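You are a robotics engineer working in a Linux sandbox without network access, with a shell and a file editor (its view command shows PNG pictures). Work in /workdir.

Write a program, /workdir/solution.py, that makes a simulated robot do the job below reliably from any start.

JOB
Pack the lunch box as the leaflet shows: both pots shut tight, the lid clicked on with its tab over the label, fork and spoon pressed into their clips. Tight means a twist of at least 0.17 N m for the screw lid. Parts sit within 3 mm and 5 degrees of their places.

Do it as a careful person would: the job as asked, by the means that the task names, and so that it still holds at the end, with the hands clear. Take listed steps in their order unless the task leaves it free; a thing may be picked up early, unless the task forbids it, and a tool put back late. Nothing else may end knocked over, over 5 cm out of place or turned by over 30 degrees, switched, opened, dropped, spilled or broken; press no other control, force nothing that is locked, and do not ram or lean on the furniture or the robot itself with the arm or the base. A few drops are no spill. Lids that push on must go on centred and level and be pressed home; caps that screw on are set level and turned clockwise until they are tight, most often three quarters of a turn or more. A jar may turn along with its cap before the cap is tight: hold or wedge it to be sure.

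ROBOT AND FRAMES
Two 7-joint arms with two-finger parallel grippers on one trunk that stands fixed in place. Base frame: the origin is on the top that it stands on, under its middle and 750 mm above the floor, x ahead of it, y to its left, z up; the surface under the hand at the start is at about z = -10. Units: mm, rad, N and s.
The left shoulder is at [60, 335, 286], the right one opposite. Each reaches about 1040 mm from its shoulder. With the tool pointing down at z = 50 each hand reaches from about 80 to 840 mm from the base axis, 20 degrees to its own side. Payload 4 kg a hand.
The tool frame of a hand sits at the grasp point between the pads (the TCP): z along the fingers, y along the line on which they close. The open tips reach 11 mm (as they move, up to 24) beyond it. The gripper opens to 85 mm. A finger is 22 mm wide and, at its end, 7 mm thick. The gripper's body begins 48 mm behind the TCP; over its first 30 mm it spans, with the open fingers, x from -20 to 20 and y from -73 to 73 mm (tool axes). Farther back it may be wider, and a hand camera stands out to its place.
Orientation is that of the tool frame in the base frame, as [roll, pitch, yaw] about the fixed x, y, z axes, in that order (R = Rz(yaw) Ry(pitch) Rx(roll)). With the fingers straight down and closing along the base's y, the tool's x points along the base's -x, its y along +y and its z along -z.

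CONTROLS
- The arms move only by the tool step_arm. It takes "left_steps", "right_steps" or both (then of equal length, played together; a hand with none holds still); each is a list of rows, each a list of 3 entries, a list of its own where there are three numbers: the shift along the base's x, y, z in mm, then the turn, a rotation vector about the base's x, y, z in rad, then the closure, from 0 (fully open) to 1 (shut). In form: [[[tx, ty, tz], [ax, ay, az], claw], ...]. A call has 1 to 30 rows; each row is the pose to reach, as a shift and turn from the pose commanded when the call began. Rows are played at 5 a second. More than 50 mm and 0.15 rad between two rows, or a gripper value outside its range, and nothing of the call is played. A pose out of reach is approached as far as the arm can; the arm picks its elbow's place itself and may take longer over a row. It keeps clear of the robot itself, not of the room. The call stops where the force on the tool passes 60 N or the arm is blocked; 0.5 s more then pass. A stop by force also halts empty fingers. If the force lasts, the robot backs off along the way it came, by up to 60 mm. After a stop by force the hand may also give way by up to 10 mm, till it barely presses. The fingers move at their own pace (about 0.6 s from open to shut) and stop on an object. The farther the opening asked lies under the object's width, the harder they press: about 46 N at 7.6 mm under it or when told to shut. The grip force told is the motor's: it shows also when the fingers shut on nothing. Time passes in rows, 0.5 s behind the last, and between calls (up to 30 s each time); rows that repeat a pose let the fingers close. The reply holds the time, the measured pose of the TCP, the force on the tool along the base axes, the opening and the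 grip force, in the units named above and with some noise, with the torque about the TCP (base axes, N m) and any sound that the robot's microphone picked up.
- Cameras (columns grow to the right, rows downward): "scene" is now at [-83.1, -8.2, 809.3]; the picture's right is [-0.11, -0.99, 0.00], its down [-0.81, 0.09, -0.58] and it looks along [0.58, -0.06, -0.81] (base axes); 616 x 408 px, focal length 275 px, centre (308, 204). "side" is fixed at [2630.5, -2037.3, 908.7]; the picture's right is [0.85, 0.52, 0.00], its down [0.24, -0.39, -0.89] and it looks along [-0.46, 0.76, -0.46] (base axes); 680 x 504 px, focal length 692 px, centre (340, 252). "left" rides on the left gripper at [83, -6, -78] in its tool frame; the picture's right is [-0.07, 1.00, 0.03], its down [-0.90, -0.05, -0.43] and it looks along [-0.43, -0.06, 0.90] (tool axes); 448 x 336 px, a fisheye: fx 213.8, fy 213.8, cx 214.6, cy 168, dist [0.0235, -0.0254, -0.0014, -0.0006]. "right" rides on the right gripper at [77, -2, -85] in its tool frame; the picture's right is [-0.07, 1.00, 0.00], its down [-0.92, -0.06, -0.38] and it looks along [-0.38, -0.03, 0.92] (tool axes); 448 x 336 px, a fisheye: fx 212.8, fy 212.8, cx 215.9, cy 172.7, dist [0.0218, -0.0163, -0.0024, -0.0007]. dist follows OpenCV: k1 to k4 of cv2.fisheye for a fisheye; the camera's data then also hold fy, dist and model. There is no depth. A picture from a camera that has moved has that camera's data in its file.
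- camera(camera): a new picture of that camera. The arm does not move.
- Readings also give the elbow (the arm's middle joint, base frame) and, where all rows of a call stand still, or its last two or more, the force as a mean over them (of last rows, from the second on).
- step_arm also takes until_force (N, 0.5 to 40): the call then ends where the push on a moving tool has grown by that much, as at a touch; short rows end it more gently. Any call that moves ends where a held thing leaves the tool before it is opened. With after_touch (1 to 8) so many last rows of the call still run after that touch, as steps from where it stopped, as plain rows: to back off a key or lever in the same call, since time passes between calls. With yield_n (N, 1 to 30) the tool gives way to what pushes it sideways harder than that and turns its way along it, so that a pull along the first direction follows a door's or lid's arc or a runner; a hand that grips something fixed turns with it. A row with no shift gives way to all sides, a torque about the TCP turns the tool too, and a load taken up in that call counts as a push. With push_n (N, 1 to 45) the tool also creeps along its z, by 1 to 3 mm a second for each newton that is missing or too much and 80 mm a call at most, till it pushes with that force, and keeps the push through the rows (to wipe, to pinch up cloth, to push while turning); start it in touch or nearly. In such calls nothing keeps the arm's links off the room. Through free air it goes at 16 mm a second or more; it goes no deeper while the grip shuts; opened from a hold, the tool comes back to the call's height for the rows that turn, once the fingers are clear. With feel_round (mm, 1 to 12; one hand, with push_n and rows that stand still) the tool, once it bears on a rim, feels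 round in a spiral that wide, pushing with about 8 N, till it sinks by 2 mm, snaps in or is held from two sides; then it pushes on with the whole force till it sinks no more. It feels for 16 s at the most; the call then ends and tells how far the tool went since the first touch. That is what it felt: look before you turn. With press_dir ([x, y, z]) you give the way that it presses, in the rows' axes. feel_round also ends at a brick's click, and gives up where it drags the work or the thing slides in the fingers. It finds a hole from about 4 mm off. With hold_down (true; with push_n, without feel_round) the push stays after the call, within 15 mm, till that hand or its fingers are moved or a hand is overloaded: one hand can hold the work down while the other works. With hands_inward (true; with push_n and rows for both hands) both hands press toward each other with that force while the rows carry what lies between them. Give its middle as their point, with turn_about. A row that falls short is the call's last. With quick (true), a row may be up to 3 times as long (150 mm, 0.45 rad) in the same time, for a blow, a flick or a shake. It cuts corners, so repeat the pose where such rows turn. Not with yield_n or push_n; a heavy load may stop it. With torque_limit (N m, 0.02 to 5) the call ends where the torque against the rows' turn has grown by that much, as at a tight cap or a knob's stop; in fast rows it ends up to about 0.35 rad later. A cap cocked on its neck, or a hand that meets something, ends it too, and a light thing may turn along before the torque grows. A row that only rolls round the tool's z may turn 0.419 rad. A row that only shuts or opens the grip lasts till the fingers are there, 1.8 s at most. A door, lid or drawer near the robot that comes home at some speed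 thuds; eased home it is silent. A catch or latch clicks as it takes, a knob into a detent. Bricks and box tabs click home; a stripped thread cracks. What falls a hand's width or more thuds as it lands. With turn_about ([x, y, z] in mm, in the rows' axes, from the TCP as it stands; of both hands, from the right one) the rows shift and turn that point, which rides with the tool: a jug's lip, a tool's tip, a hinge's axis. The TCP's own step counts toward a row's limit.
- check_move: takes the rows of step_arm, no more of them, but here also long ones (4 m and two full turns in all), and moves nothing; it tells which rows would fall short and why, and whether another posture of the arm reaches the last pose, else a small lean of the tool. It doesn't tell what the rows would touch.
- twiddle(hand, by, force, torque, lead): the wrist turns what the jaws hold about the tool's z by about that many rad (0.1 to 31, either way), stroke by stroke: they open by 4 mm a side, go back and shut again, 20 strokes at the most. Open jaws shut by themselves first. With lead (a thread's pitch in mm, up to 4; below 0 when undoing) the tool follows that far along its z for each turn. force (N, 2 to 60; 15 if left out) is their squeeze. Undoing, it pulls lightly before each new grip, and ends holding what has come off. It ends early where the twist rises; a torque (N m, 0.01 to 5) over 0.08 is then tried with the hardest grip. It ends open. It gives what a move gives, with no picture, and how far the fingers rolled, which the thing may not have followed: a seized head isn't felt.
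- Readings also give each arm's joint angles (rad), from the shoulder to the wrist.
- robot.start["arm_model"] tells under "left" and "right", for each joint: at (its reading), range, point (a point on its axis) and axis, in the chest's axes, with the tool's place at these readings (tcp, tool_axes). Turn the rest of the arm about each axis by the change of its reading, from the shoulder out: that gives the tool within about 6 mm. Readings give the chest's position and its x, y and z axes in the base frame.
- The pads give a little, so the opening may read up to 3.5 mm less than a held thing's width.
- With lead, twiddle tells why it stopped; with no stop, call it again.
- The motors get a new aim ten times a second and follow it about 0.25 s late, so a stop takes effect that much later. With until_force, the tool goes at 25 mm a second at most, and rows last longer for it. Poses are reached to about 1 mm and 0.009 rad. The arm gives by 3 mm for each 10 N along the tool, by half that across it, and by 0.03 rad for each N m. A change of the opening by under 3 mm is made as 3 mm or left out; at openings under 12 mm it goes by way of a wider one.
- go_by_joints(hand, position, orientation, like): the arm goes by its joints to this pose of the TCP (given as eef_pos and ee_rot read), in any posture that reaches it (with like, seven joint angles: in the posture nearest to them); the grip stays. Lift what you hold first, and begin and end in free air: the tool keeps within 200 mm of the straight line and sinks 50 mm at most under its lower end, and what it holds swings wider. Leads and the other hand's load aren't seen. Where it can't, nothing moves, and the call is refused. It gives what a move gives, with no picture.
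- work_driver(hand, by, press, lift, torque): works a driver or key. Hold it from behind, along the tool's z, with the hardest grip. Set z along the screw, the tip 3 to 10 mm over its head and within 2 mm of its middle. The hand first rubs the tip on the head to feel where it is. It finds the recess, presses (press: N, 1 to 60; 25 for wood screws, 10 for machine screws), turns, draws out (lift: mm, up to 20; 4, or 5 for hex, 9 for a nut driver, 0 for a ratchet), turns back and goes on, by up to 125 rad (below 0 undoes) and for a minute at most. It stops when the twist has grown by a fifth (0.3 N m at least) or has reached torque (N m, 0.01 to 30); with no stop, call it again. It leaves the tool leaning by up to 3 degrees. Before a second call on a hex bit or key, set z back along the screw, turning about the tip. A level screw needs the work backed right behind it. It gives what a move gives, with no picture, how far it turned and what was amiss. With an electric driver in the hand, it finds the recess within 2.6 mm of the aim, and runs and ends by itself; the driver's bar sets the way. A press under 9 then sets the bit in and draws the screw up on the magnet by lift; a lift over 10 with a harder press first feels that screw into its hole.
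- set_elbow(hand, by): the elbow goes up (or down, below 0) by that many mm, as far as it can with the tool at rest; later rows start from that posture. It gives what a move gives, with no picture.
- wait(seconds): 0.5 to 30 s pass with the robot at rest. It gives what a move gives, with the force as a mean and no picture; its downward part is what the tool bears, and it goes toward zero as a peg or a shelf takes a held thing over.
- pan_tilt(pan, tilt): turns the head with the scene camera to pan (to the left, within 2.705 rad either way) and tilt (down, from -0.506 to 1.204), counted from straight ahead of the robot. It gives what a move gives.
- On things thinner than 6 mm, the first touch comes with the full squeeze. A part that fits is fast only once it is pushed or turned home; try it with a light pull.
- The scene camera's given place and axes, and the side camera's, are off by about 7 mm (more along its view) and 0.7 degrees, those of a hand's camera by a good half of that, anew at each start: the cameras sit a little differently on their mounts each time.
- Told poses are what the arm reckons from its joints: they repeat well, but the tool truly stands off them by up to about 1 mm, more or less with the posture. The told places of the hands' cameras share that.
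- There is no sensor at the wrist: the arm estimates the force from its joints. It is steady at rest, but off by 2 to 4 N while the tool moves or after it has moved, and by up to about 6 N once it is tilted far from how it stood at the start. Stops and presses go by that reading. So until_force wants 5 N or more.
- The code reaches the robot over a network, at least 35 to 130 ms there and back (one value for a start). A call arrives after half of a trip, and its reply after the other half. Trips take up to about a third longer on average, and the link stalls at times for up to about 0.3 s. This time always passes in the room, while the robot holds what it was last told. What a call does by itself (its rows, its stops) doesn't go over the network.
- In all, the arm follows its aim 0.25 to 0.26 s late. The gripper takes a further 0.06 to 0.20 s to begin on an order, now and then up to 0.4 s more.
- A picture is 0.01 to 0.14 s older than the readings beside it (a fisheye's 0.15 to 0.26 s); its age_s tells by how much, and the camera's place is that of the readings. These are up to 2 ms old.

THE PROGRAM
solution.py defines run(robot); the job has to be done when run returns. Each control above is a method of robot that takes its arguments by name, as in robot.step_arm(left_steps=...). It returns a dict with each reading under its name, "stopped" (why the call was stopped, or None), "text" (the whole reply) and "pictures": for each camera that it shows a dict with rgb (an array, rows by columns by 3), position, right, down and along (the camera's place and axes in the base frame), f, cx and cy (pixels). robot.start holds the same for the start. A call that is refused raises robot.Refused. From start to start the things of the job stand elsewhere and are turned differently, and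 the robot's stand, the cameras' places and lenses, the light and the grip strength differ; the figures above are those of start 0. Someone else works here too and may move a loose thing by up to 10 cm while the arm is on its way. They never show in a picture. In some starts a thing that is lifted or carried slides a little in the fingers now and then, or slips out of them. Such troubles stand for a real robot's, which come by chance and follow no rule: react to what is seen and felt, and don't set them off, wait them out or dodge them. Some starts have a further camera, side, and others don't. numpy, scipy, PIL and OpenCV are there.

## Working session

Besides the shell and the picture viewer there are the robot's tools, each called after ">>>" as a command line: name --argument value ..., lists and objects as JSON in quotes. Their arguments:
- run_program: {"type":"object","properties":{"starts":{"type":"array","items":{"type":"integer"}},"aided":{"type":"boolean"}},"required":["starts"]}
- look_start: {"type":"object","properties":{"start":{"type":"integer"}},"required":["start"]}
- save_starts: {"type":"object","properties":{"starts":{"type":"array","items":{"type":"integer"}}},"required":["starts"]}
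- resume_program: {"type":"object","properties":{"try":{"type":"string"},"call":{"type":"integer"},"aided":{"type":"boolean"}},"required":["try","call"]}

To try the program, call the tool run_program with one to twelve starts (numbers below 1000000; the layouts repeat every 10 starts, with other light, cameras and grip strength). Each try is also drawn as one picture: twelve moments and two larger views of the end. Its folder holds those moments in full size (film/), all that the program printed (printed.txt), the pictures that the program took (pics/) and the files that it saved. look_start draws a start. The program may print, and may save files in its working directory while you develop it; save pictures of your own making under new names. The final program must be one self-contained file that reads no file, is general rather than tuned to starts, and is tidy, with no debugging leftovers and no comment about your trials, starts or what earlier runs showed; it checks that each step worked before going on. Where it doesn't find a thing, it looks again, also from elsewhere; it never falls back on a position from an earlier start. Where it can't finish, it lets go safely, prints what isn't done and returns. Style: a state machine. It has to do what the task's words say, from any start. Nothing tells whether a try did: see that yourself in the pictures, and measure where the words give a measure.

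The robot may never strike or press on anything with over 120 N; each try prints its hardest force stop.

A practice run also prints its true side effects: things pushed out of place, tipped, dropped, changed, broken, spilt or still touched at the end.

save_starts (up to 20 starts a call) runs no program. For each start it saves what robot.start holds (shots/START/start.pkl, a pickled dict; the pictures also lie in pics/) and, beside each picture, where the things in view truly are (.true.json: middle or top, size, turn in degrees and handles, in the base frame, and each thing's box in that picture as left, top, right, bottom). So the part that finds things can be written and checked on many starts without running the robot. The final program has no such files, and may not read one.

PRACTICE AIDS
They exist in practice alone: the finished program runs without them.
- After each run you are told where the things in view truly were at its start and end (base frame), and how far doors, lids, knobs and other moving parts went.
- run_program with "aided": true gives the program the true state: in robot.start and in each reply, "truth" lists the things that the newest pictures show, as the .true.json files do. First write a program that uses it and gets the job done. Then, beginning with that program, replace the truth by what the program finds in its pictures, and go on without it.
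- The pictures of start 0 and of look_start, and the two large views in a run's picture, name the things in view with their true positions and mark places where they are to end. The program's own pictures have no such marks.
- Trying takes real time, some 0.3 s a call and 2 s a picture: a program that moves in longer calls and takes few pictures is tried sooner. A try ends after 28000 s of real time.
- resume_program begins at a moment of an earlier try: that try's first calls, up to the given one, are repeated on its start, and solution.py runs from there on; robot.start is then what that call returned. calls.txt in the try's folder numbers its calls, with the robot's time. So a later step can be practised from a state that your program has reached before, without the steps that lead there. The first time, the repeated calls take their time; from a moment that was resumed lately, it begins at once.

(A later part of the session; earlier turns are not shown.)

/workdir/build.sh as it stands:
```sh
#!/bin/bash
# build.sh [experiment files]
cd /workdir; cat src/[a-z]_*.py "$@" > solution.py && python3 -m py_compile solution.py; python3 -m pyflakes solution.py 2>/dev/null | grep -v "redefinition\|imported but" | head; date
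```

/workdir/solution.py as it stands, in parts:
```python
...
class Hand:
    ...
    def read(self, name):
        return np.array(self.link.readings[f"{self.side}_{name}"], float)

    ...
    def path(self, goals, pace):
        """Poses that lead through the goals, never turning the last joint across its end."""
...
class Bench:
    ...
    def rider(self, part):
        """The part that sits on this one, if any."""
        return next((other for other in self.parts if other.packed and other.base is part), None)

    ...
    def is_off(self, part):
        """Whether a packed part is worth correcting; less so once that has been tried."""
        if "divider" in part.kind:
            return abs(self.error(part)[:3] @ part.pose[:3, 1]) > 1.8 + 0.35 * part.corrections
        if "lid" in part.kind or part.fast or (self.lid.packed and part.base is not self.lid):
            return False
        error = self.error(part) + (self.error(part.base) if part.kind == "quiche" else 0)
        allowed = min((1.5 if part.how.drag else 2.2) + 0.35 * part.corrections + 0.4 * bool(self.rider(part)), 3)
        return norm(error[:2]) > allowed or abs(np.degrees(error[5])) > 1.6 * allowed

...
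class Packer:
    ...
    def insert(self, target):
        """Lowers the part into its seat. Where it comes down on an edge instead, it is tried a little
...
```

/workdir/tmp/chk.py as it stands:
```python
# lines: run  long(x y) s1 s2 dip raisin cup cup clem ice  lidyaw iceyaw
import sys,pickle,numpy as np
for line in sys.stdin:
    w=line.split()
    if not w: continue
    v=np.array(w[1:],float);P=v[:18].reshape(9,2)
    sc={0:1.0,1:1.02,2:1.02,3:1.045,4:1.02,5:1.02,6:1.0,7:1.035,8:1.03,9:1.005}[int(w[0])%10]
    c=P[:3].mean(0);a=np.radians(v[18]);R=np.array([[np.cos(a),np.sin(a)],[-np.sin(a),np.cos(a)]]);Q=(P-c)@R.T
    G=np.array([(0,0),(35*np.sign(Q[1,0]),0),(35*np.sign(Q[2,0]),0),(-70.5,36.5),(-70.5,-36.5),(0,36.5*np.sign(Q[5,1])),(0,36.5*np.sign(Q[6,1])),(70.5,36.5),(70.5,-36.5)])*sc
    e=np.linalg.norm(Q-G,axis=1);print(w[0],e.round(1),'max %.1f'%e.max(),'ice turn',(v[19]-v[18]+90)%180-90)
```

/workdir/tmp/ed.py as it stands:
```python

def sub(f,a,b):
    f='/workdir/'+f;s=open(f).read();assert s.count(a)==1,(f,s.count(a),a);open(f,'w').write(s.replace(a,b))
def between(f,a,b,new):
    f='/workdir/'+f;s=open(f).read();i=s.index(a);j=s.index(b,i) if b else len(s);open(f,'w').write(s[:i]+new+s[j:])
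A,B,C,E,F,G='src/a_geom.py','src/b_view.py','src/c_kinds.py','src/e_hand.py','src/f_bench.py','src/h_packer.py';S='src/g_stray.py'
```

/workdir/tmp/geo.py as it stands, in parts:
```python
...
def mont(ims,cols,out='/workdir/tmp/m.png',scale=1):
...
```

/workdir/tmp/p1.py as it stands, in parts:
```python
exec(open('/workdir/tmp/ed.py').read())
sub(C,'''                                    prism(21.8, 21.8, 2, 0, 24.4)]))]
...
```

```bash
cd /workdir && python3 - <<'EOF'
exec(open('/workdir/tmp/ed.py').read())
sub(F,'''        allowed = min((1.5 if part.how.drag else 2.2) + 0.35 * part.corrections + 0.4 * bool(self.rider(part)), 3)
''','''        allowed = 1.5 if part.how.drag else 1.8 if part.kind == "clementine" else 2.2
        allowed = min(allowed + 0.35 * part.corrections + 0.4 * bool(self.rider(part)), 3)
''')
EOF
./build.sh && python3 tmp/unused.py; python3 -m pyflakes solution.py; wc solution.py; awk 'length>120' solution.py | head; grep -n -i "open(\|pickle\|truth\|trial\|debug\|todo\|start [0-9]" solution.py; grep -n "print(" solution.py; cp -r src tmp/src_final1; md5sum solution.py
```

```text
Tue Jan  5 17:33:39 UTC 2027
local search score
local search score
def __init__
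def __init__
def __init__
def __init__
def __init__
def __init__
def __init__
def __init__
def __init__
long lines [] 1947
 1946 11974 97557 solution.py
648:            print(trouble)
1356:                print(f"{state.name}: {trouble}")
1682:                print(f"The {part.kind} is not at its place.")
1718:            print(f"The {part.kind} does not go home and stands {excess:.1f} mm high.")
1938:                print(trouble)
1941:        print("Not done: " + ", ".join(left) if left else "The lunch box is packed.")
a532a2384687fb472b200f3cf50509c1  solution.py
python3.13: No module named pyflakes
```

>>> run_program --starts '[1000,1001,1002,1003,1004,1005,1006,1007,1008,1009]'

```text
start 1000: the program ran to its end; ended at 1294 s after 867 calls; force stops 0; side effects: none; picture: runs/052_start1000/film.png
truly, at the start (base frame, mm): long divider middle [362.0, -115.0, 21.0], turned -71.0 degrees; short divider middle [607.0, -219.0, 21.0], turned 76.0 degrees; short divider middle [596.0, -10.0, 21.0], turned -85.0 degrees; dip pot middle [364.0, 30.0, 19.0], turned 94.0 degrees; raisin pot middle [422.0, 194.0, 19.0], turned -100.0 degrees; baking cup middle [517.0, 42.0, 13.0], turned 94.0 degrees; mini quiche middle [580.0, 109.0, 15.0], turned -102.0 degrees; baking cup middle [511.0, 125.0, 13.0], turned 94.0 degrees; mini quiche middle [368.0, 103.0, 15.0], turned -149.0 degrees; clementine middle [483.0, 206.0, 21.0], turned 29.0 degrees; ice pack middle [349.0, 205.0, 14.0], turned -12.0 degrees; snap lid middle [422.0, 49.0, 7.0], turned -153.0 degrees; screw lid middle [438.0, 110.0, 7.0], turned 60.0 degrees; lunch box lid middle [460.0, -374.0, 16.0], turned -86.0 degrees; lunch fork middle [574.0, -383.0, 13.0], turned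 -76.0 degrees; lunch spoon middle [628.0, -373.0, 13.0], turned 94.0 degrees
truly, at the end (base frame, mm): long divider middle [487.0, -130.0, 24.0], turned -87.0 degrees; short divider middle [485.0, -95.0, 24.0], turned 3.0 degrees; short divider middle [489.0, -165.0, 24.0], turned -177.0 degrees; dip pot middle [453.0, -203.0, 23.0], turned 94.0 degrees; raisin pot middle [527.0, -198.0, 23.0], turned -64.0 degrees; baking cup middle [450.0, -132.0, 16.0], turned 13.0 degrees; mini quiche middle [524.0, -128.0, 21.0], turned -87.0 degrees; baking cup middle [523.0, -128.0, 16.0], turned 13.0 degrees; mini quiche middle [449.0, -132.0, 21.0], turned -149.0 degrees; clementine middle [446.0, -61.0, 25.0], turned -91.0 degrees; ice pack middle [518.0, -59.0, 18.0], turned 94.0 degrees; snap lid middle [453.0, -203.0, 38.0], turned -123.0 degrees; screw lid middle [527.0, -198.0, 38.0], turned -15.0 degrees; lunch box lid middle [491.0, -130.0, 60.0], turned 93.0 degrees; lunch fork middle [530.0, -129.0, 65.0], turned 93.0 degrees; lunch spoon middle [443.0, -135.0, 65.0], turned 93.0 degrees
The lunch box is packed.

start 1001: the program ran to its end; ended at 1308 s after 883 calls; force stops 0; side effects: none; picture: runs/052_start1001/film.png
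truly, at the start (base frame, mm): long divider middle [314.0, -135.0, 26.0], turned -54.0 degrees; short divider middle [583.0, -64.0, 26.0], turned -68.0 degrees; short divider middle [479.0, 80.0, 26.0], turned -54.0 degrees; dip pot middle [161.0, 144.0, 25.0], turned 31.0 degrees; raisin pot middle [184.0, 85.0, 25.0], turned 28.0 degrees; baking cup middle [370.0, 102.0, 18.0], turned 126.0 degrees; mini quiche middle [227.0, 186.0, 20.0], turned 112.0 degrees; baking cup middle [320.0, 171.0, 18.0], turned 126.0 degrees; mini quiche middle [270.0, 228.0, 20.0], turned 17.0 degrees; clementine middle [245.0, -6.0, 26.0], turned 142.0 degrees; ice pack middle [393.0, 197.0, 19.0], turned 163.0 degrees; snap lid middle [246.0, 125.0, 13.0], turned -72.0 degrees; screw lid middle [292.0, 52.0, 13.0], turned 145.0 degrees; lunch box lid middle [546.0, -304.0, 21.0], turned -69.0 degrees; lunch fork middle [640.0, -204.0, 18.0], turned 122.0 degrees; lunch spoon middle [687.0, -196.0, 18.0], turned 126.0 degrees
truly, at the end (base frame, mm): long divider middle [434.0, -64.0, 30.0], turned -54.0 degrees; short divider middle [413.0, -36.0, 30.0], turned -144.0 degrees; short divider middle [455.0, -93.0, 30.0], turned 36.0 degrees; dip pot middle [445.0, -143.0, 28.0], turned 32.0 degrees; raisin pot middle [505.0, -100.0, 28.0], turned -79.0 degrees; baking cup middle [404.0, -86.0, 21.0], turned 135.0 degrees; mini quiche middle [404.0, -86.0, 26.0], turned 127.0 degrees; baking cup middle [464.0, -42.0, 21.0], turned -154.0 degrees; mini quiche middle [464.0, -41.0, 26.0], turned 122.0 degrees; clementine middle [362.0, -27.0, 30.0], turned 68.0 degrees; ice pack middle [422.0, 15.0, 23.0], turned 126.0 degrees; snap lid middle [445.0, -143.0, 43.0], turned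 -147.0 degrees; screw lid middle [505.0, -100.0, 43.0], turned -93.0 degrees; lunch box lid middle [437.0, -62.0, 66.0], turned 126.0 degrees; lunch fork middle [471.0, -40.0, 71.0], turned 126.0 degrees; lunch spoon middle [399.0, -92.0, 71.0], turned 126.0 degrees
The lunch box is packed.

start 1002: the program ran to its end; ended at 1358 s after 912 calls; force stops 0; side effects: none; picture: runs/052_start1002/film.png
truly, at the start (base frame, mm): long divider middle [341.0, -109.0, 22.0], turned -71.0 degrees; short divider middle [592.0, -179.0, 22.0], turned 114.0 degrees; short divider middle [578.0, -9.0, 22.0], turned 118.0 degrees; dip pot middle [311.0, 111.0, 21.0], turned -128.0 degrees; raisin pot middle [321.0, 51.0, 21.0], turned -65.0 degrees; baking cup middle [496.0, 61.0, 14.0], turned 95.0 degrees; mini quiche middle [566.0, 134.0, 16.0], turned 3.0 degrees; baking cup middle [488.0, 145.0, 14.0], turned 95.0 degrees; mini quiche middle [302.0, 204.0, 16.0], turned -97.0 degrees; clementine middle [458.0, 246.0, 23.0], turned -159.0 degrees; ice pack middle [392.0, 232.0, 16.0], turned -60.0 degrees; snap lid middle [401.0, 39.0, 9.0], turned 89.0 degrees; screw lid middle [399.0, 124.0, 9.0], turned 136.0 degrees; lunch box lid middle [450.0, -381.0, 18.0], turned -94.0 degrees; lunch fork middle [569.0, -360.0, 14.0], turned -85.0 degrees; lunch spoon middle [609.0, -347.0, 15.0], turned 84.0 degrees
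truly, at the end (base frame, mm): long divider middle [465.0, -112.0, 26.0], turned -85.0 degrees; short divider middle [462.0, -77.0, 26.0], turned -175.0 degrees; short divider middle [468.0, -147.0, 26.0], turned -175.0 degrees; dip pot middle [434.0, -187.0, 25.0], turned -113.0 degrees; raisin pot middle [507.0, -180.0, 25.0], turned 127.0 degrees; baking cup middle [502.0, -109.0, 18.0], turned 106.0 degrees; mini quiche middle [503.0, -110.0, 23.0], turned -13.0 degrees; baking cup middle [428.0, -115.0, 18.0], turned 104.0 degrees; mini quiche middle [428.0, -115.0, 23.0], turned -21.0 degrees; clementine middle [422.0, -45.0, 27.0], turned 171.0 degrees; ice pack middle [496.0, -39.0, 19.0], turned -85.0 degrees; snap lid middle [434.0, -187.0, 40.0], turned -32.0 degrees; screw lid middle [507.0, -180.0, 40.0], turned 152.0 degrees; lunch box lid middle [469.0, -112.0, 62.0], turned 95.0 degrees; lunch fork middle [509.0, -110.0, 68.0], turned 95.0 degrees; lunch spoon middle [421.0, -118.0, 68.0], turned 95.0 degrees
The lunch box is packed.

start 1003: the program ran to its end; ended at 1320 s after 872 calls; force stops 0; side effects: none; picture: runs/052_start1003/film.png
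truly, at the start (base frame, mm): long divider middle [348.0, -66.0, 23.0], turned -87.0 degrees; short divider middle [604.0, -157.0, 23.0], turned 109.0 degrees; short divider middle [592.0, 25.0, 23.0], turned 117.0 degrees; dip pot middle [433.0, 273.0, 21.0], turned 133.0 degrees; raisin pot middle [517.0, 298.0, 21.0], turned 26.0 degrees; baking cup middle [512.0, 119.0, 14.0], turned 93.0 degrees; mini quiche middle [360.0, 193.0, 16.0], turned -42.0 degrees; baking cup middle [508.0, 206.0, 14.0], turned 93.0 degrees; mini quiche middle [351.0, 127.0, 16.0], turned 63.0 degrees; clementine middle [349.0, 278.0, 23.0], turned 179.0 degrees; ice pack middle [586.0, 210.0, 16.0], turned 54.0 degrees; snap lid middle [444.0, 188.0, 9.0], turned -160.0 degrees; screw lid middle [414.0, 100.0, 9.0], turned -90.0 degrees; lunch box lid middle [436.0, -345.0, 18.0], turned -91.0 degrees; lunch fork middle [552.0, -339.0, 14.0], turned -95.0 degrees; lunch spoon middle [614.0, -332.0, 15.0], turned 84.0 degrees
truly, at the end (base frame, mm): long divider middle [473.0, -61.0, 26.0], turned -88.0 degrees; short divider middle [474.0, -98.0, 26.0], turned -178.0 degrees; short divider middle [471.0, -24.0, 26.0], turned -178.0 degrees; dip pot middle [436.0, -136.0, 25.0], turned 103.0 degrees; raisin pot middle [514.0, -134.0, 25.0], turned -140.0 degrees; baking cup middle [434.0, -63.0, 18.0], turned -9.0 degrees; mini quiche middle [512.0, -59.0, 23.0], turned -147.0 degrees; baking cup middle [511.0, -59.0, 18.0], turned -32.0 degrees; mini quiche middle [433.0, -62.0, 23.0], turned 167.0 degrees; clementine middle [431.0, 11.0, 27.0], turned 149.0 degrees; ice pack middle [508.0, 15.0, 20.0], turned -88.0 degrees; snap lid middle [436.0, -136.0, 41.0], turned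 109.0 degrees; screw lid middle [514.0, -134.0, 41.0], turned -102.0 degrees; lunch box lid middle [477.0, -61.0, 63.0], turned 92.0 degrees; lunch fork middle [519.0, -61.0, 70.0], turned 92.0 degrees; lunch spoon middle [427.0, -65.0, 70.0], turned 92.0 degrees
The lunch box is packed.

start 1004: the program ran to its end; ended at 1278 s after 864 calls; force stops 0; side effects: none; picture: runs/052_start1004/film.png
truly, at the start (base frame, mm): long divider middle [338.0, -110.0, 23.0], turned -79.0 degrees; short divider middle [590.0, -157.0, 23.0], turned 66.0 degrees; short divider middle [577.0, 19.0, 23.0], turned 78.0 degrees; dip pot middle [302.0, 222.0, 21.0], turned -1.0 degrees; raisin pot middle [316.0, 160.0, 21.0], turned 21.0 degrees; baking cup middle [491.0, 91.0, 14.0], turned 98.0 degrees; mini quiche middle [409.0, 247.0, 16.0], turned 137.0 degrees; baking cup middle [480.0, 175.0, 14.0], turned 98.0 degrees; mini quiche middle [469.0, 259.0, 16.0], turned 179.0 degrees; clementine middle [327.0, 92.0, 23.0], turned -62.0 degrees; ice pack middle [553.0, 169.0, 16.0], turned -121.0 degrees; snap lid middle [407.0, 176.0, 9.0], turned -25.0 degrees; screw lid middle [425.0, 71.0, 9.0], turned 131.0 degrees; lunch box lid middle [453.0, -332.0, 18.0], turned -87.0 degrees; lunch fork middle [572.0, -330.0, 15.0], turned -89.0 degrees; lunch spoon middle [629.0, -323.0, 15.0], turned 98.0 degrees
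truly, at the end (base frame, mm): long divider middle [468.0, -85.0, 27.0], turned -83.0 degrees; short divider middle [473.0, -120.0, 27.0], turned 8.0 degrees; short divider middle [463.0, -50.0, 27.0], turned 8.0 degrees; dip pot middle [439.0, -160.0, 25.0], turned -16.0 degrees; raisin pot middle [513.0, -151.0, 25.0], turned -130.0 degrees; baking cup middle [431.0, -89.0, 18.0], turned 177.0 degrees; mini quiche middle [504.0, -80.0, 23.0], turned -147.0 degrees; baking cup middle [504.0, -79.0, 18.0], turned 82.0 degrees; mini quiche middle [432.0, -88.0, 23.0], turned 150.0 degrees; clementine middle [422.0, -19.0, 27.0], turned 13.0 degrees; ice pack middle [495.0, -8.0, 20.0], turned -82.0 degrees; snap lid middle [439.0, -160.0, 40.0], turned -25.0 degrees; screw lid middle [513.0, -151.0, 40.0], turned 73.0 degrees; lunch box lid middle [472.0, -84.0, 62.0], turned 98.0 degrees; lunch fork middle [512.0, -80.0, 68.0], turned 98.0 degrees; lunch spoon middle [425.0, -93.0, 68.0], turned 97.0 degrees
The lunch box is packed.

start 1005: the program ran to its end; ended at 1340 s after 890 calls; force stops 0; side effects: none; picture: runs/052_start1005/film.png
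truly, at the start (base frame, mm): long divider middle [327.0, -14.0, 25.0], turned -82.0 degrees; short divider middle [582.0, -90.0, 25.0], turned -59.0 degrees; short divider middle [570.0, 102.0, 25.0], turned -78.0 degrees; dip pot middle [424.0, 354.0, 23.0], turned 171.0 degrees; raisin pot middle [363.0, 317.0, 23.0], turned 3.0 degrees; baking cup middle [468.0, 180.0, 16.0], turned 98.0 degrees; mini quiche middle [300.0, 311.0, 18.0], turned 127.0 degrees; baking cup middle [456.0, 264.0, 16.0], turned 98.0 degrees; mini quiche middle [312.0, 137.0, 18.0], turned -159.0 degrees; clementine middle [308.0, 227.0, 25.0], turned -172.0 degrees; ice pack middle [529.0, 264.0, 18.0], turned 5.0 degrees; snap lid middle [382.0, 243.0, 11.0], turned 167.0 degrees; screw lid middle [403.0, 163.0, 11.0], turned -8.0 degrees; lunch box lid middle [439.0, -279.0, 20.0], turned -80.0 degrees; lunch fork middle [568.0, -249.0, 16.0], turned -70.0 degrees; lunch spoon middle [605.0, -246.0, 17.0], turned 102.0 degrees
truly, at the end (base frame, mm): long divider middle [446.0, 2.0, 29.0], turned -83.0 degrees; short divider middle [450.0, -34.0, 29.0], turned 7.0 degrees; short divider middle [442.0, 37.0, 29.0], turned 7.0 degrees; dip pot middle [417.0, -74.0, 27.0], turned 126.0 degrees; raisin pot middle [491.0, -65.0, 27.0], turned 66.0 degrees; baking cup middle [409.0, -3.0, 20.0], turned 87.0 degrees; mini quiche middle [409.0, -4.0, 25.0], turned 113.0 degrees; baking cup middle [483.0, 6.0, 20.0], turned -26.0 degrees; mini quiche middle [483.0, 5.0, 25.0], turned 169.0 degrees; clementine middle [401.0, 67.0, 29.0], turned 97.0 degrees; ice pack middle [474.0, 76.0, 22.0], turned -84.0 degrees; snap lid middle [417.0, -74.0, 42.0], turned 152.0 degrees; screw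 lid middle [491.0, -65.0, 42.0], turned -10.0 degrees; lunch box lid middle [450.0, 1.0, 64.0], turned 97.0 degrees; lunch fork middle [491.0, 5.0, 70.0], turned 97.0 degrees; lunch spoon middle [402.0, -6.0, 70.0], turned 97.0 degrees
The lunch box is packed.

start 1006: the program ran to its end; ended at 1497 s after 1017 calls; force stops 0; side effects: none; picture: runs/052_start1006/film.png
truly, at the start (base frame, mm): long divider middle [342.0, -123.0, 21.0], turned -53.0 degrees; short divider middle [559.0, -59.0, 21.0], turned 116.0 degrees; short divider middle [480.0, 109.0, 21.0], turned -50.0 degrees; dip pot middle [229.0, 200.0, 19.0], turned -152.0 degrees; raisin pot middle [187.0, 75.0, 19.0], turned 43.0 degrees; baking cup middle [371.0, 108.0, 13.0], turned 127.0 degrees; mini quiche middle [165.0, 157.0, 15.0], turned -122.0 degrees; baking cup middle [321.0, 175.0, 13.0], turned 127.0 degrees; mini quiche middle [394.0, 210.0, 15.0], turned -152.0 degrees; clementine middle [239.0, -7.0, 21.0], turned -141.0 degrees; ice pack middle [266.0, 253.0, 14.0], turned -38.0 degrees; snap lid middle [272.0, 122.0, 8.0], turned -16.0 degrees; screw lid middle [303.0, 43.0, 8.0], turned 31.0 degrees; lunch box lid middle [564.0, -274.0, 16.0], turned 133.0 degrees; lunch fork middle [649.0, -208.0, 13.0], turned 127.0 degrees; lunch spoon middle [700.0, -176.0, 13.0], turned 124.0 degrees
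truly, at the end (base frame, mm): long divider middle [435.0, -54.0, 25.0], turned -53.0 degrees; short divider middle [414.0, -26.0, 25.0], turned -143.0 degrees; short divider middle [456.0, -81.0, 25.0], turned 37.0 degrees; dip pot middle [447.0, -132.0, 23.0], turned 43.0 degrees; raisin pot middle [507.0, -89.0, 23.0], turned 77.0 degrees; baking cup middle [406.0, -76.0, 16.0], turned 70.0 degrees; mini quiche middle [406.0, -75.0, 21.0], turned -34.0 degrees; baking cup middle [464.0, -33.0, 16.0], turned 137.0 degrees; mini quiche middle [465.0, -33.0, 21.0], turned -36.0 degrees; clementine middle [364.0, -19.0, 25.0], turned 99.0 degrees; ice pack middle [421.0, 24.0, 18.0], turned -53.0 degrees; snap lid middle [447.0, -132.0, 38.0], turned 2.0 degrees; screw lid middle [507.0, -89.0, 38.0], turned -161.0 degrees; lunch box lid middle [438.0, -51.0, 60.0], turned 127.0 degrees; lunch fork middle [471.0, -28.0, 65.0], turned 127.0 degrees; lunch spoon middle [402.0, -81.0, 65.0], turned 127.0 degrees
CARRY: the raisin pot has slipped from the fingers
The lunch box is packed.

start 1007: the program ran to its end; ended at 1350 s after 903 calls; force stops 0; side effects: none; picture: runs/052_start1007/film.png
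truly, at the start (base frame, mm): long divider middle [332.0, -60.0, 25.0], turned -86.0 degrees; short divider middle [600.0, -119.0, 25.0], turned -73.0 degrees; short divider middle [584.0, 47.0, 25.0], turned -58.0 degrees; dip pot middle [354.0, 110.0, 24.0], turned 37.0 degrees; raisin pot middle [459.0, 330.0, 24.0], turned 132.0 degrees; baking cup middle [493.0, 146.0, 17.0], turned 96.0 degrees; mini quiche middle [571.0, 245.0, 19.0], turned -143.0 degrees; baking cup middle [484.0, 232.0, 17.0], turned 96.0 degrees; mini quiche middle [319.0, 308.0, 19.0], turned 173.0 degrees; clementine middle [319.0, 234.0, 26.0], turned -167.0 degrees; ice pack middle [397.0, 321.0, 18.0], turned 103.0 degrees; snap lid middle [428.0, 133.0, 11.0], turned 33.0 degrees; screw lid middle [417.0, 201.0, 11.0], turned 175.0 degrees; lunch box lid middle [446.0, -287.0, 20.0], turned 86.0 degrees; lunch fork middle [582.0, -279.0, 17.0], turned -83.0 degrees; lunch spoon middle [620.0, -280.0, 17.0], turned 96.0 degrees
truly, at the end (base frame, mm): long divider middle [462.0, -30.0, 29.0], turned -85.0 degrees; short divider middle [459.0, 6.0, 29.0], turned -175.0 degrees; short divider middle [465.0, -66.0, 29.0], turned 5.0 degrees; dip pot middle [431.0, -108.0, 27.0], turned 6.0 degrees; raisin pot middle [505.0, -101.0, 27.0], turned 169.0 degrees; baking cup middle [424.0, -34.0, 20.0], turned 177.0 degrees; mini quiche middle [500.0, -28.0, 26.0], turned 96.0 degrees; baking cup middle [499.0, -28.0, 20.0], turned 62.0 degrees; mini quiche middle [424.0, -34.0, 26.0], turned 157.0 degrees; clementine middle [418.0, 39.0, 29.0], turned 87.0 degrees; ice pack middle [493.0, 45.0, 22.0], turned 94.0 degrees; snap lid middle [431.0, -108.0, 43.0], turned -56.0 degrees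; screw lid middle [505.0, -101.0, 43.0], turned 11.0 degrees; lunch box lid middle [466.0, -30.0, 65.0], turned 95.0 degrees; lunch fork middle [507.0, -28.0, 71.0], turned 94.0 degrees; lunch spoon middle [417.0, -36.0, 71.0], turned 95.0 degrees
SEAT: the long divider stops 24 mm over its place
The lunch box is packed.

start 1008: the program ran to its end; ended at 1392 s after 903 calls; force stops 0; side effects: none; picture: runs/052_start1008/film.png
truly, at the start (base frame, mm): long divider middle [322.0, -49.0, 26.0], turned 96.0 degrees; short divider middle [571.0, -62.0, 26.0], turned 111.0 degrees; short divider middle [560.0, 112.0, 26.0], turned -58.0 degrees; dip pot middle [309.0, 207.0, 24.0], turned -26.0 degrees; raisin pot middle [367.0, 339.0, 24.0], turned 178.0 degrees; baking cup middle [473.0, 166.0, 17.0], turned 98.0 degrees; mini quiche middle [306.0, 142.0, 19.0], turned 104.0 degrees; baking cup middle [461.0, 251.0, 17.0], turned 98.0 degrees; mini quiche middle [547.0, 263.0, 19.0], turned 153.0 degrees; clementine middle [316.0, 297.0, 26.0], turned 167.0 degrees; ice pack middle [445.0, 342.0, 19.0], turned -15.0 degrees; snap lid middle [409.0, 150.0, 12.0], turned -44.0 degrees; screw lid middle [372.0, 240.0, 12.0], turned -3.0 degrees; lunch box lid middle [437.0, -264.0, 21.0], turned -86.0 degrees; lunch fork middle [567.0, -257.0, 18.0], turned 98.0 degrees; lunch spoon middle [618.0, -266.0, 18.0], turned 112.0 degrees
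truly, at the end (base frame, mm): long divider middle [451.0, -12.0, 30.0], turned 97.0 degrees; short divider middle [446.0, 24.0, 30.0], turned 7.0 degrees; short divider middle [455.0, -48.0, 30.0], turned 7.0 degrees; dip pot middle [422.0, -88.0, 28.0], turned -44.0 degrees; raisin pot middle [497.0, -80.0, 28.0], turned 50.0 degrees; baking cup middle [413.0, -16.0, 21.0], turned 174.0 degrees; mini quiche middle [488.0, -7.0, 26.0], turned 115.0 degrees; baking cup middle [488.0, -8.0, 21.0], turned -26.0 degrees; mini quiche middle [413.0, -17.0, 26.0], turned 123.0 degrees; clementine middle [405.0, 55.0, 30.0], turned 133.0 degrees; ice pack middle [480.0, 65.0, 23.0], turned -83.0 degrees; snap lid middle [422.0, -88.0, 43.0], turned -136.0 degrees; screw lid middle [497.0, -80.0, 43.0], turned -58.0 degrees; lunch box lid middle [455.0, -12.0, 66.0], turned 97.0 degrees; lunch fork middle [496.0, -8.0, 72.0], turned 97.0 degrees; lunch spoon middle [407.0, -20.0, 72.0], turned 97.0 degrees
The lunch box is packed.

start 1009: the program ran to its end; ended at 1341 s after 871 calls; force stops 0; side effects: none; picture: runs/052_start1009/film.png
truly, at the start (base frame, mm): long divider middle [323.0, -18.0, 27.0], turned -102.0 degrees; short divider middle [531.0, -156.0, 27.0], turned 50.0 degrees; short divider middle [574.0, -2.0, 27.0], turned 83.0 degrees; dip pot middle [373.0, 119.0, 26.0], turned -29.0 degrees; raisin pot middle [479.0, 296.0, 26.0], turned 83.0 degrees; baking cup middle [516.0, 101.0, 19.0], turned 78.0 degrees; mini quiche middle [383.0, 201.0, 21.0], turned -67.0 degrees; baking cup middle [533.0, 182.0, 19.0], turned 78.0 degrees; mini quiche middle [535.0, 254.0, 21.0], turned 73.0 degrees; clementine middle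 [407.0, 280.0, 28.0], turned 75.0 degrees; ice pack middle [599.0, 153.0, 20.0], turned 165.0 degrees; snap lid middle [469.0, 206.0, 14.0], turned 100.0 degrees; screw lid middle [442.0, 98.0, 14.0], turned 104.0 degrees; lunch box lid middle [343.0, -280.0, 22.0], turned -112.0 degrees; lunch fork middle [457.0, -317.0, 19.0], turned -102.0 degrees; lunch spoon middle [507.0, -314.0, 20.0], turned 69.0 degrees
truly, at the end (base frame, mm): long divider middle [438.0, -53.0, 31.0], turned -103.0 degrees; short divider middle [446.0, -19.0, 31.0], turned -13.0 degrees; short divider middle [430.0, -87.0, 31.0], turned 167.0 degrees; dip pot middle [387.0, -112.0, 29.0], turned -150.0 degrees; raisin pot middle [457.0, -130.0, 29.0], turned 102.0 degrees; baking cup middle [402.0, -44.0, 23.0], turned 43.0 degrees; mini quiche middle [473.0, -61.0, 28.0], turned 173.0 degrees; baking cup middle [473.0, -62.0, 23.0], turned 67.0 degrees; mini quiche middle [403.0, -44.0, 28.0], turned 27.0 degrees; clementine middle [418.0, 25.0, 31.0], turned 29.0 degrees; ice pack middle [488.0, 7.0, 24.0], turned 78.0 degrees; snap lid middle [387.0, -112.0, 44.0], turned 55.0 degrees; screw lid middle [457.0, -130.0, 44.0], turned 92.0 degrees; lunch box lid middle [442.0, -54.0, 66.0], turned 77.0 degrees; lunch fork middle [480.0, -64.0, 72.0], turned 77.0 degrees; lunch spoon middle [395.0, -45.0, 72.0], turned 77.0 degrees
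GRASP: the fingers met something on their way down to the dip pot
The lunch box is packed.
```

```bash
cd /workdir && python3 tmp/chk.py <<'E'
1000 487 -130 485 -95 489 -165 453 -203 527 -198 450 -132 523 -128 446 -61 518 -59 93 94
1001 434 -64 413 -36 455 -93 445 -143 505 -100 404 -86 464 -42 362 -27 422 15 126 126
1002 465 -112 462 -77 468 -147 434 -187 507 -180 502 -109 428 -115 422 -45 496 -39 95 -85
1003 473 -61 474 -98 471 -24 436 -136 514 -134 434 -63 511 -59 431 11 508 15 92 -88
1004 468 -85 473 -120 463 -50 439 -160 513 -151 431 -89 504 -79 422 -19 495 -8 97.5 -82
1005 446 2 450 -34 442 37 417 -74 491 -65 409 -3 483 6 401 67 474 76 97 -84
1006 435 -54 414 -26 456 -81 447 -132 507 -89 406 -76 464 -33 364 -19 421 24 127 -53
1007 462 -30 459 6 465 -66 431 -108 505 -101 424 -34 499 -28 418 39 493 45 95 94
1008 451 -12 446 24 455 -48 422 -88 497 -80 413 -16 488 -8 405 55 480 65 97 -83
1009 438 -53 446 -19 430 -87 387 -112 457 -130 402 -44 473 -62 418 25 488 7 77 78
E
echo "with the quiches in place of the cups:"; python3 tmp/chk.py <<'E' | awk '{printf "%s:%s ", $1, $(NF-3)}'
1000 487 -130 485 -95 489 -165 453 -203 527 -198 449 -132 524 -128 446 -61 518 -59 93 94
1001 434 -64 413 -36 455 -93 445 -143 505 -100 404 -86 464 -41 362 -27 422 15 126 126
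1002 465 -112 462 -77 468 -147 434 -187 507 -180 503 -110 428 -115 422 -45 496 -39 95 -85
1003 473 -61 474 -98 471 -24 436 -136 514 -134 433 -62 512 -59 431 11 508 15 92 -88
1004 468 -85 473 -120 463 -50 439 -160 513 -151 432 -88 504 -80 422 -19 495 -8 97.5 -82
1005 446 2 450 -34 442 37 417 -74 491 -65 409 -4 483 5 401 67 474 76 97 -84
1006 435 -54 414 -26 456 -81 447 -132 507 -89 406 -75 465 -33 364 -19 421 24 127 -53
1007 462 -30 459 6 465 -66 431 -108 505 -101 424 -34 500 -28 418 39 493 45 95 94
1008 451 -12 446 24 455 -48 422 -88 497 -80 413 -17 488 -7 405 55 480 65 97 -83
1009 438 -53 446 -19 430 -87 387 -112 457 -130 403 -44 473 -61 418 25 488 7 77 78
E
echo; head -3 runs/052_start1000/calls.txt | cut -c1-200; for r in runs/052*/; do echo -n "$(grep -ci 'snap' $r/calls.txt)/$(grep -ci 'torque' $r/calls.txt) "; done; echo
python3 - <<'E'
import glob,os,sys,numpy as np
from PIL import Image
sys.path.insert(0,'/workdir/tmp')
from geo import mont
ims=[]
for d in sorted(glob.glob('/workdir/runs/052*')):
    f=sorted(glob.glob(d+'/pics/*.png'),key=lambda f:int(os.path.basename(f).split('_')[0]))[-1]
    ims.append(np.array(Image.open(f).convert('RGB').resize((336,252))))
mont(ims,4)
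E
md5sum solution.py runs/052_start1009/solution.py
```

```text
1000 [0.  0.2 0.2 1.4 0.5 0.6 0.5 1.  2.2] max 2.2 ice turn 1.0
1001 [0.3 0.5 0.2 1.8 1.5 0.2 0.5 1.1 0.7] max 1.8 ice turn 0.0
1002 [0.  0.6 0.6 0.2 1.4 0.3 0.3 1.4 1.9] max 1.9 ice turn 0.0
1003 [0.3 0.5 0.6 1.1 1.  0.9 0.7 1.  1.1] max 1.1 ice turn 0.0
1004 [0.  0.5 0.5 1.9 1.4 0.9 1.5 0.5 1. ] max 1.9 ice turn 0.5
1005 [0.3 0.4 0.4 0.8 0.7 0.1 0.2 1.7 1.6] max 1.7 ice turn -1.0
1006 [0.3 0.3 0.6 1.3 1.1 0.4 1.3 0.7 0.9] max 1.3 ice turn 0.0
1007 [0.  0.2 0.2 2.  1.9 0.8 1.4 0.4 1. ] max 2.0 ice turn -1.0
1008 [0.3 0.4 0.2 0.7 0.5 0.7 0.6 0.7 0.9] max 0.9 ice turn 0.0
1009 [0.  0.3 0.3 1.9 0.9 0.8 1.1 0.7 1.9] max 1.9 ice turn 1.0
with the quiches in place of the cups:
1000:2.2 1001:1.8 1002:1.9 1003:1.6 1004:2.1 1005:1.7 1006:1.6 1007:2.0 1008:0.9 1009:1.9 
1 7.8 s go_by_joints
2 15.8 s go_by_joints
3 17.1 s pan_tilt
0/0 0/0 0/0 0/0 0/0 0/0 0/0 0/0 0/0 0/0 
a532a2384687fb472b200f3cf50509c1  solution.py
a532a2384687fb472b200f3cf50509c1  runs/052_start1009/solution.py
```

View /workdir/tmp/m.png

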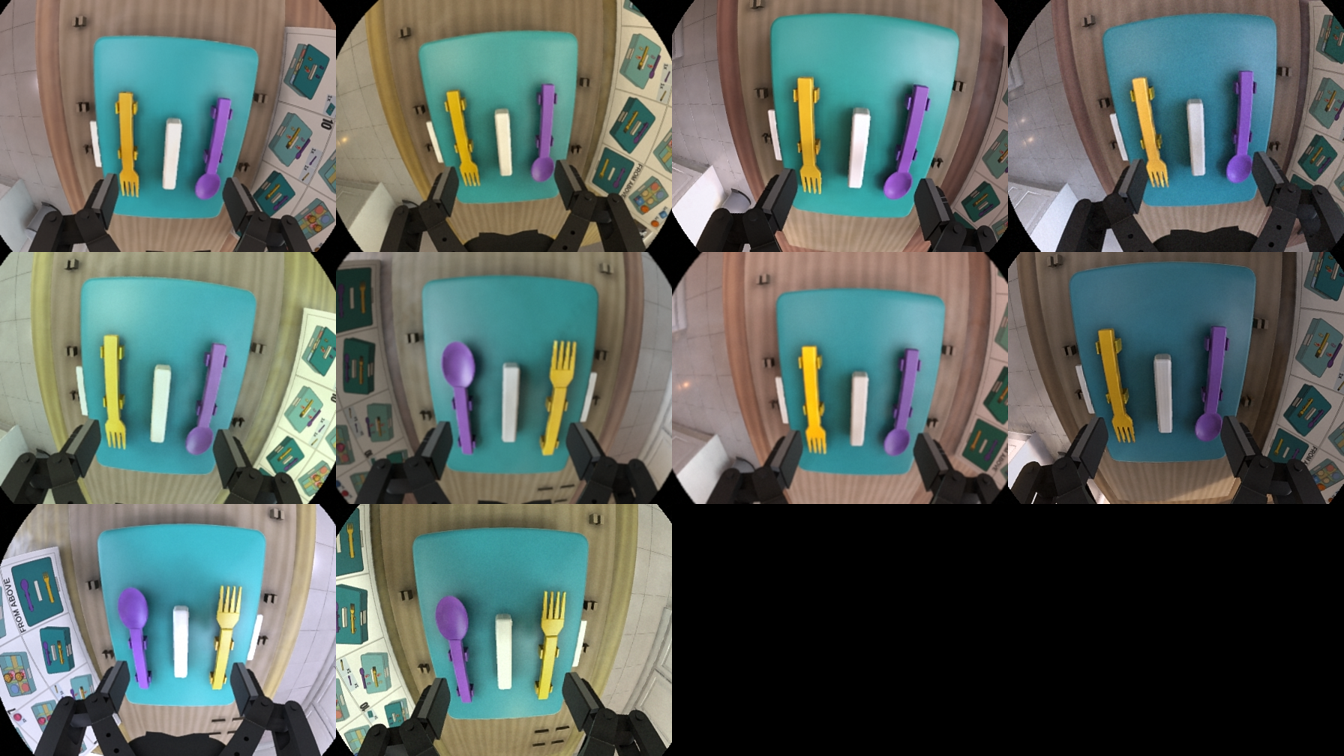

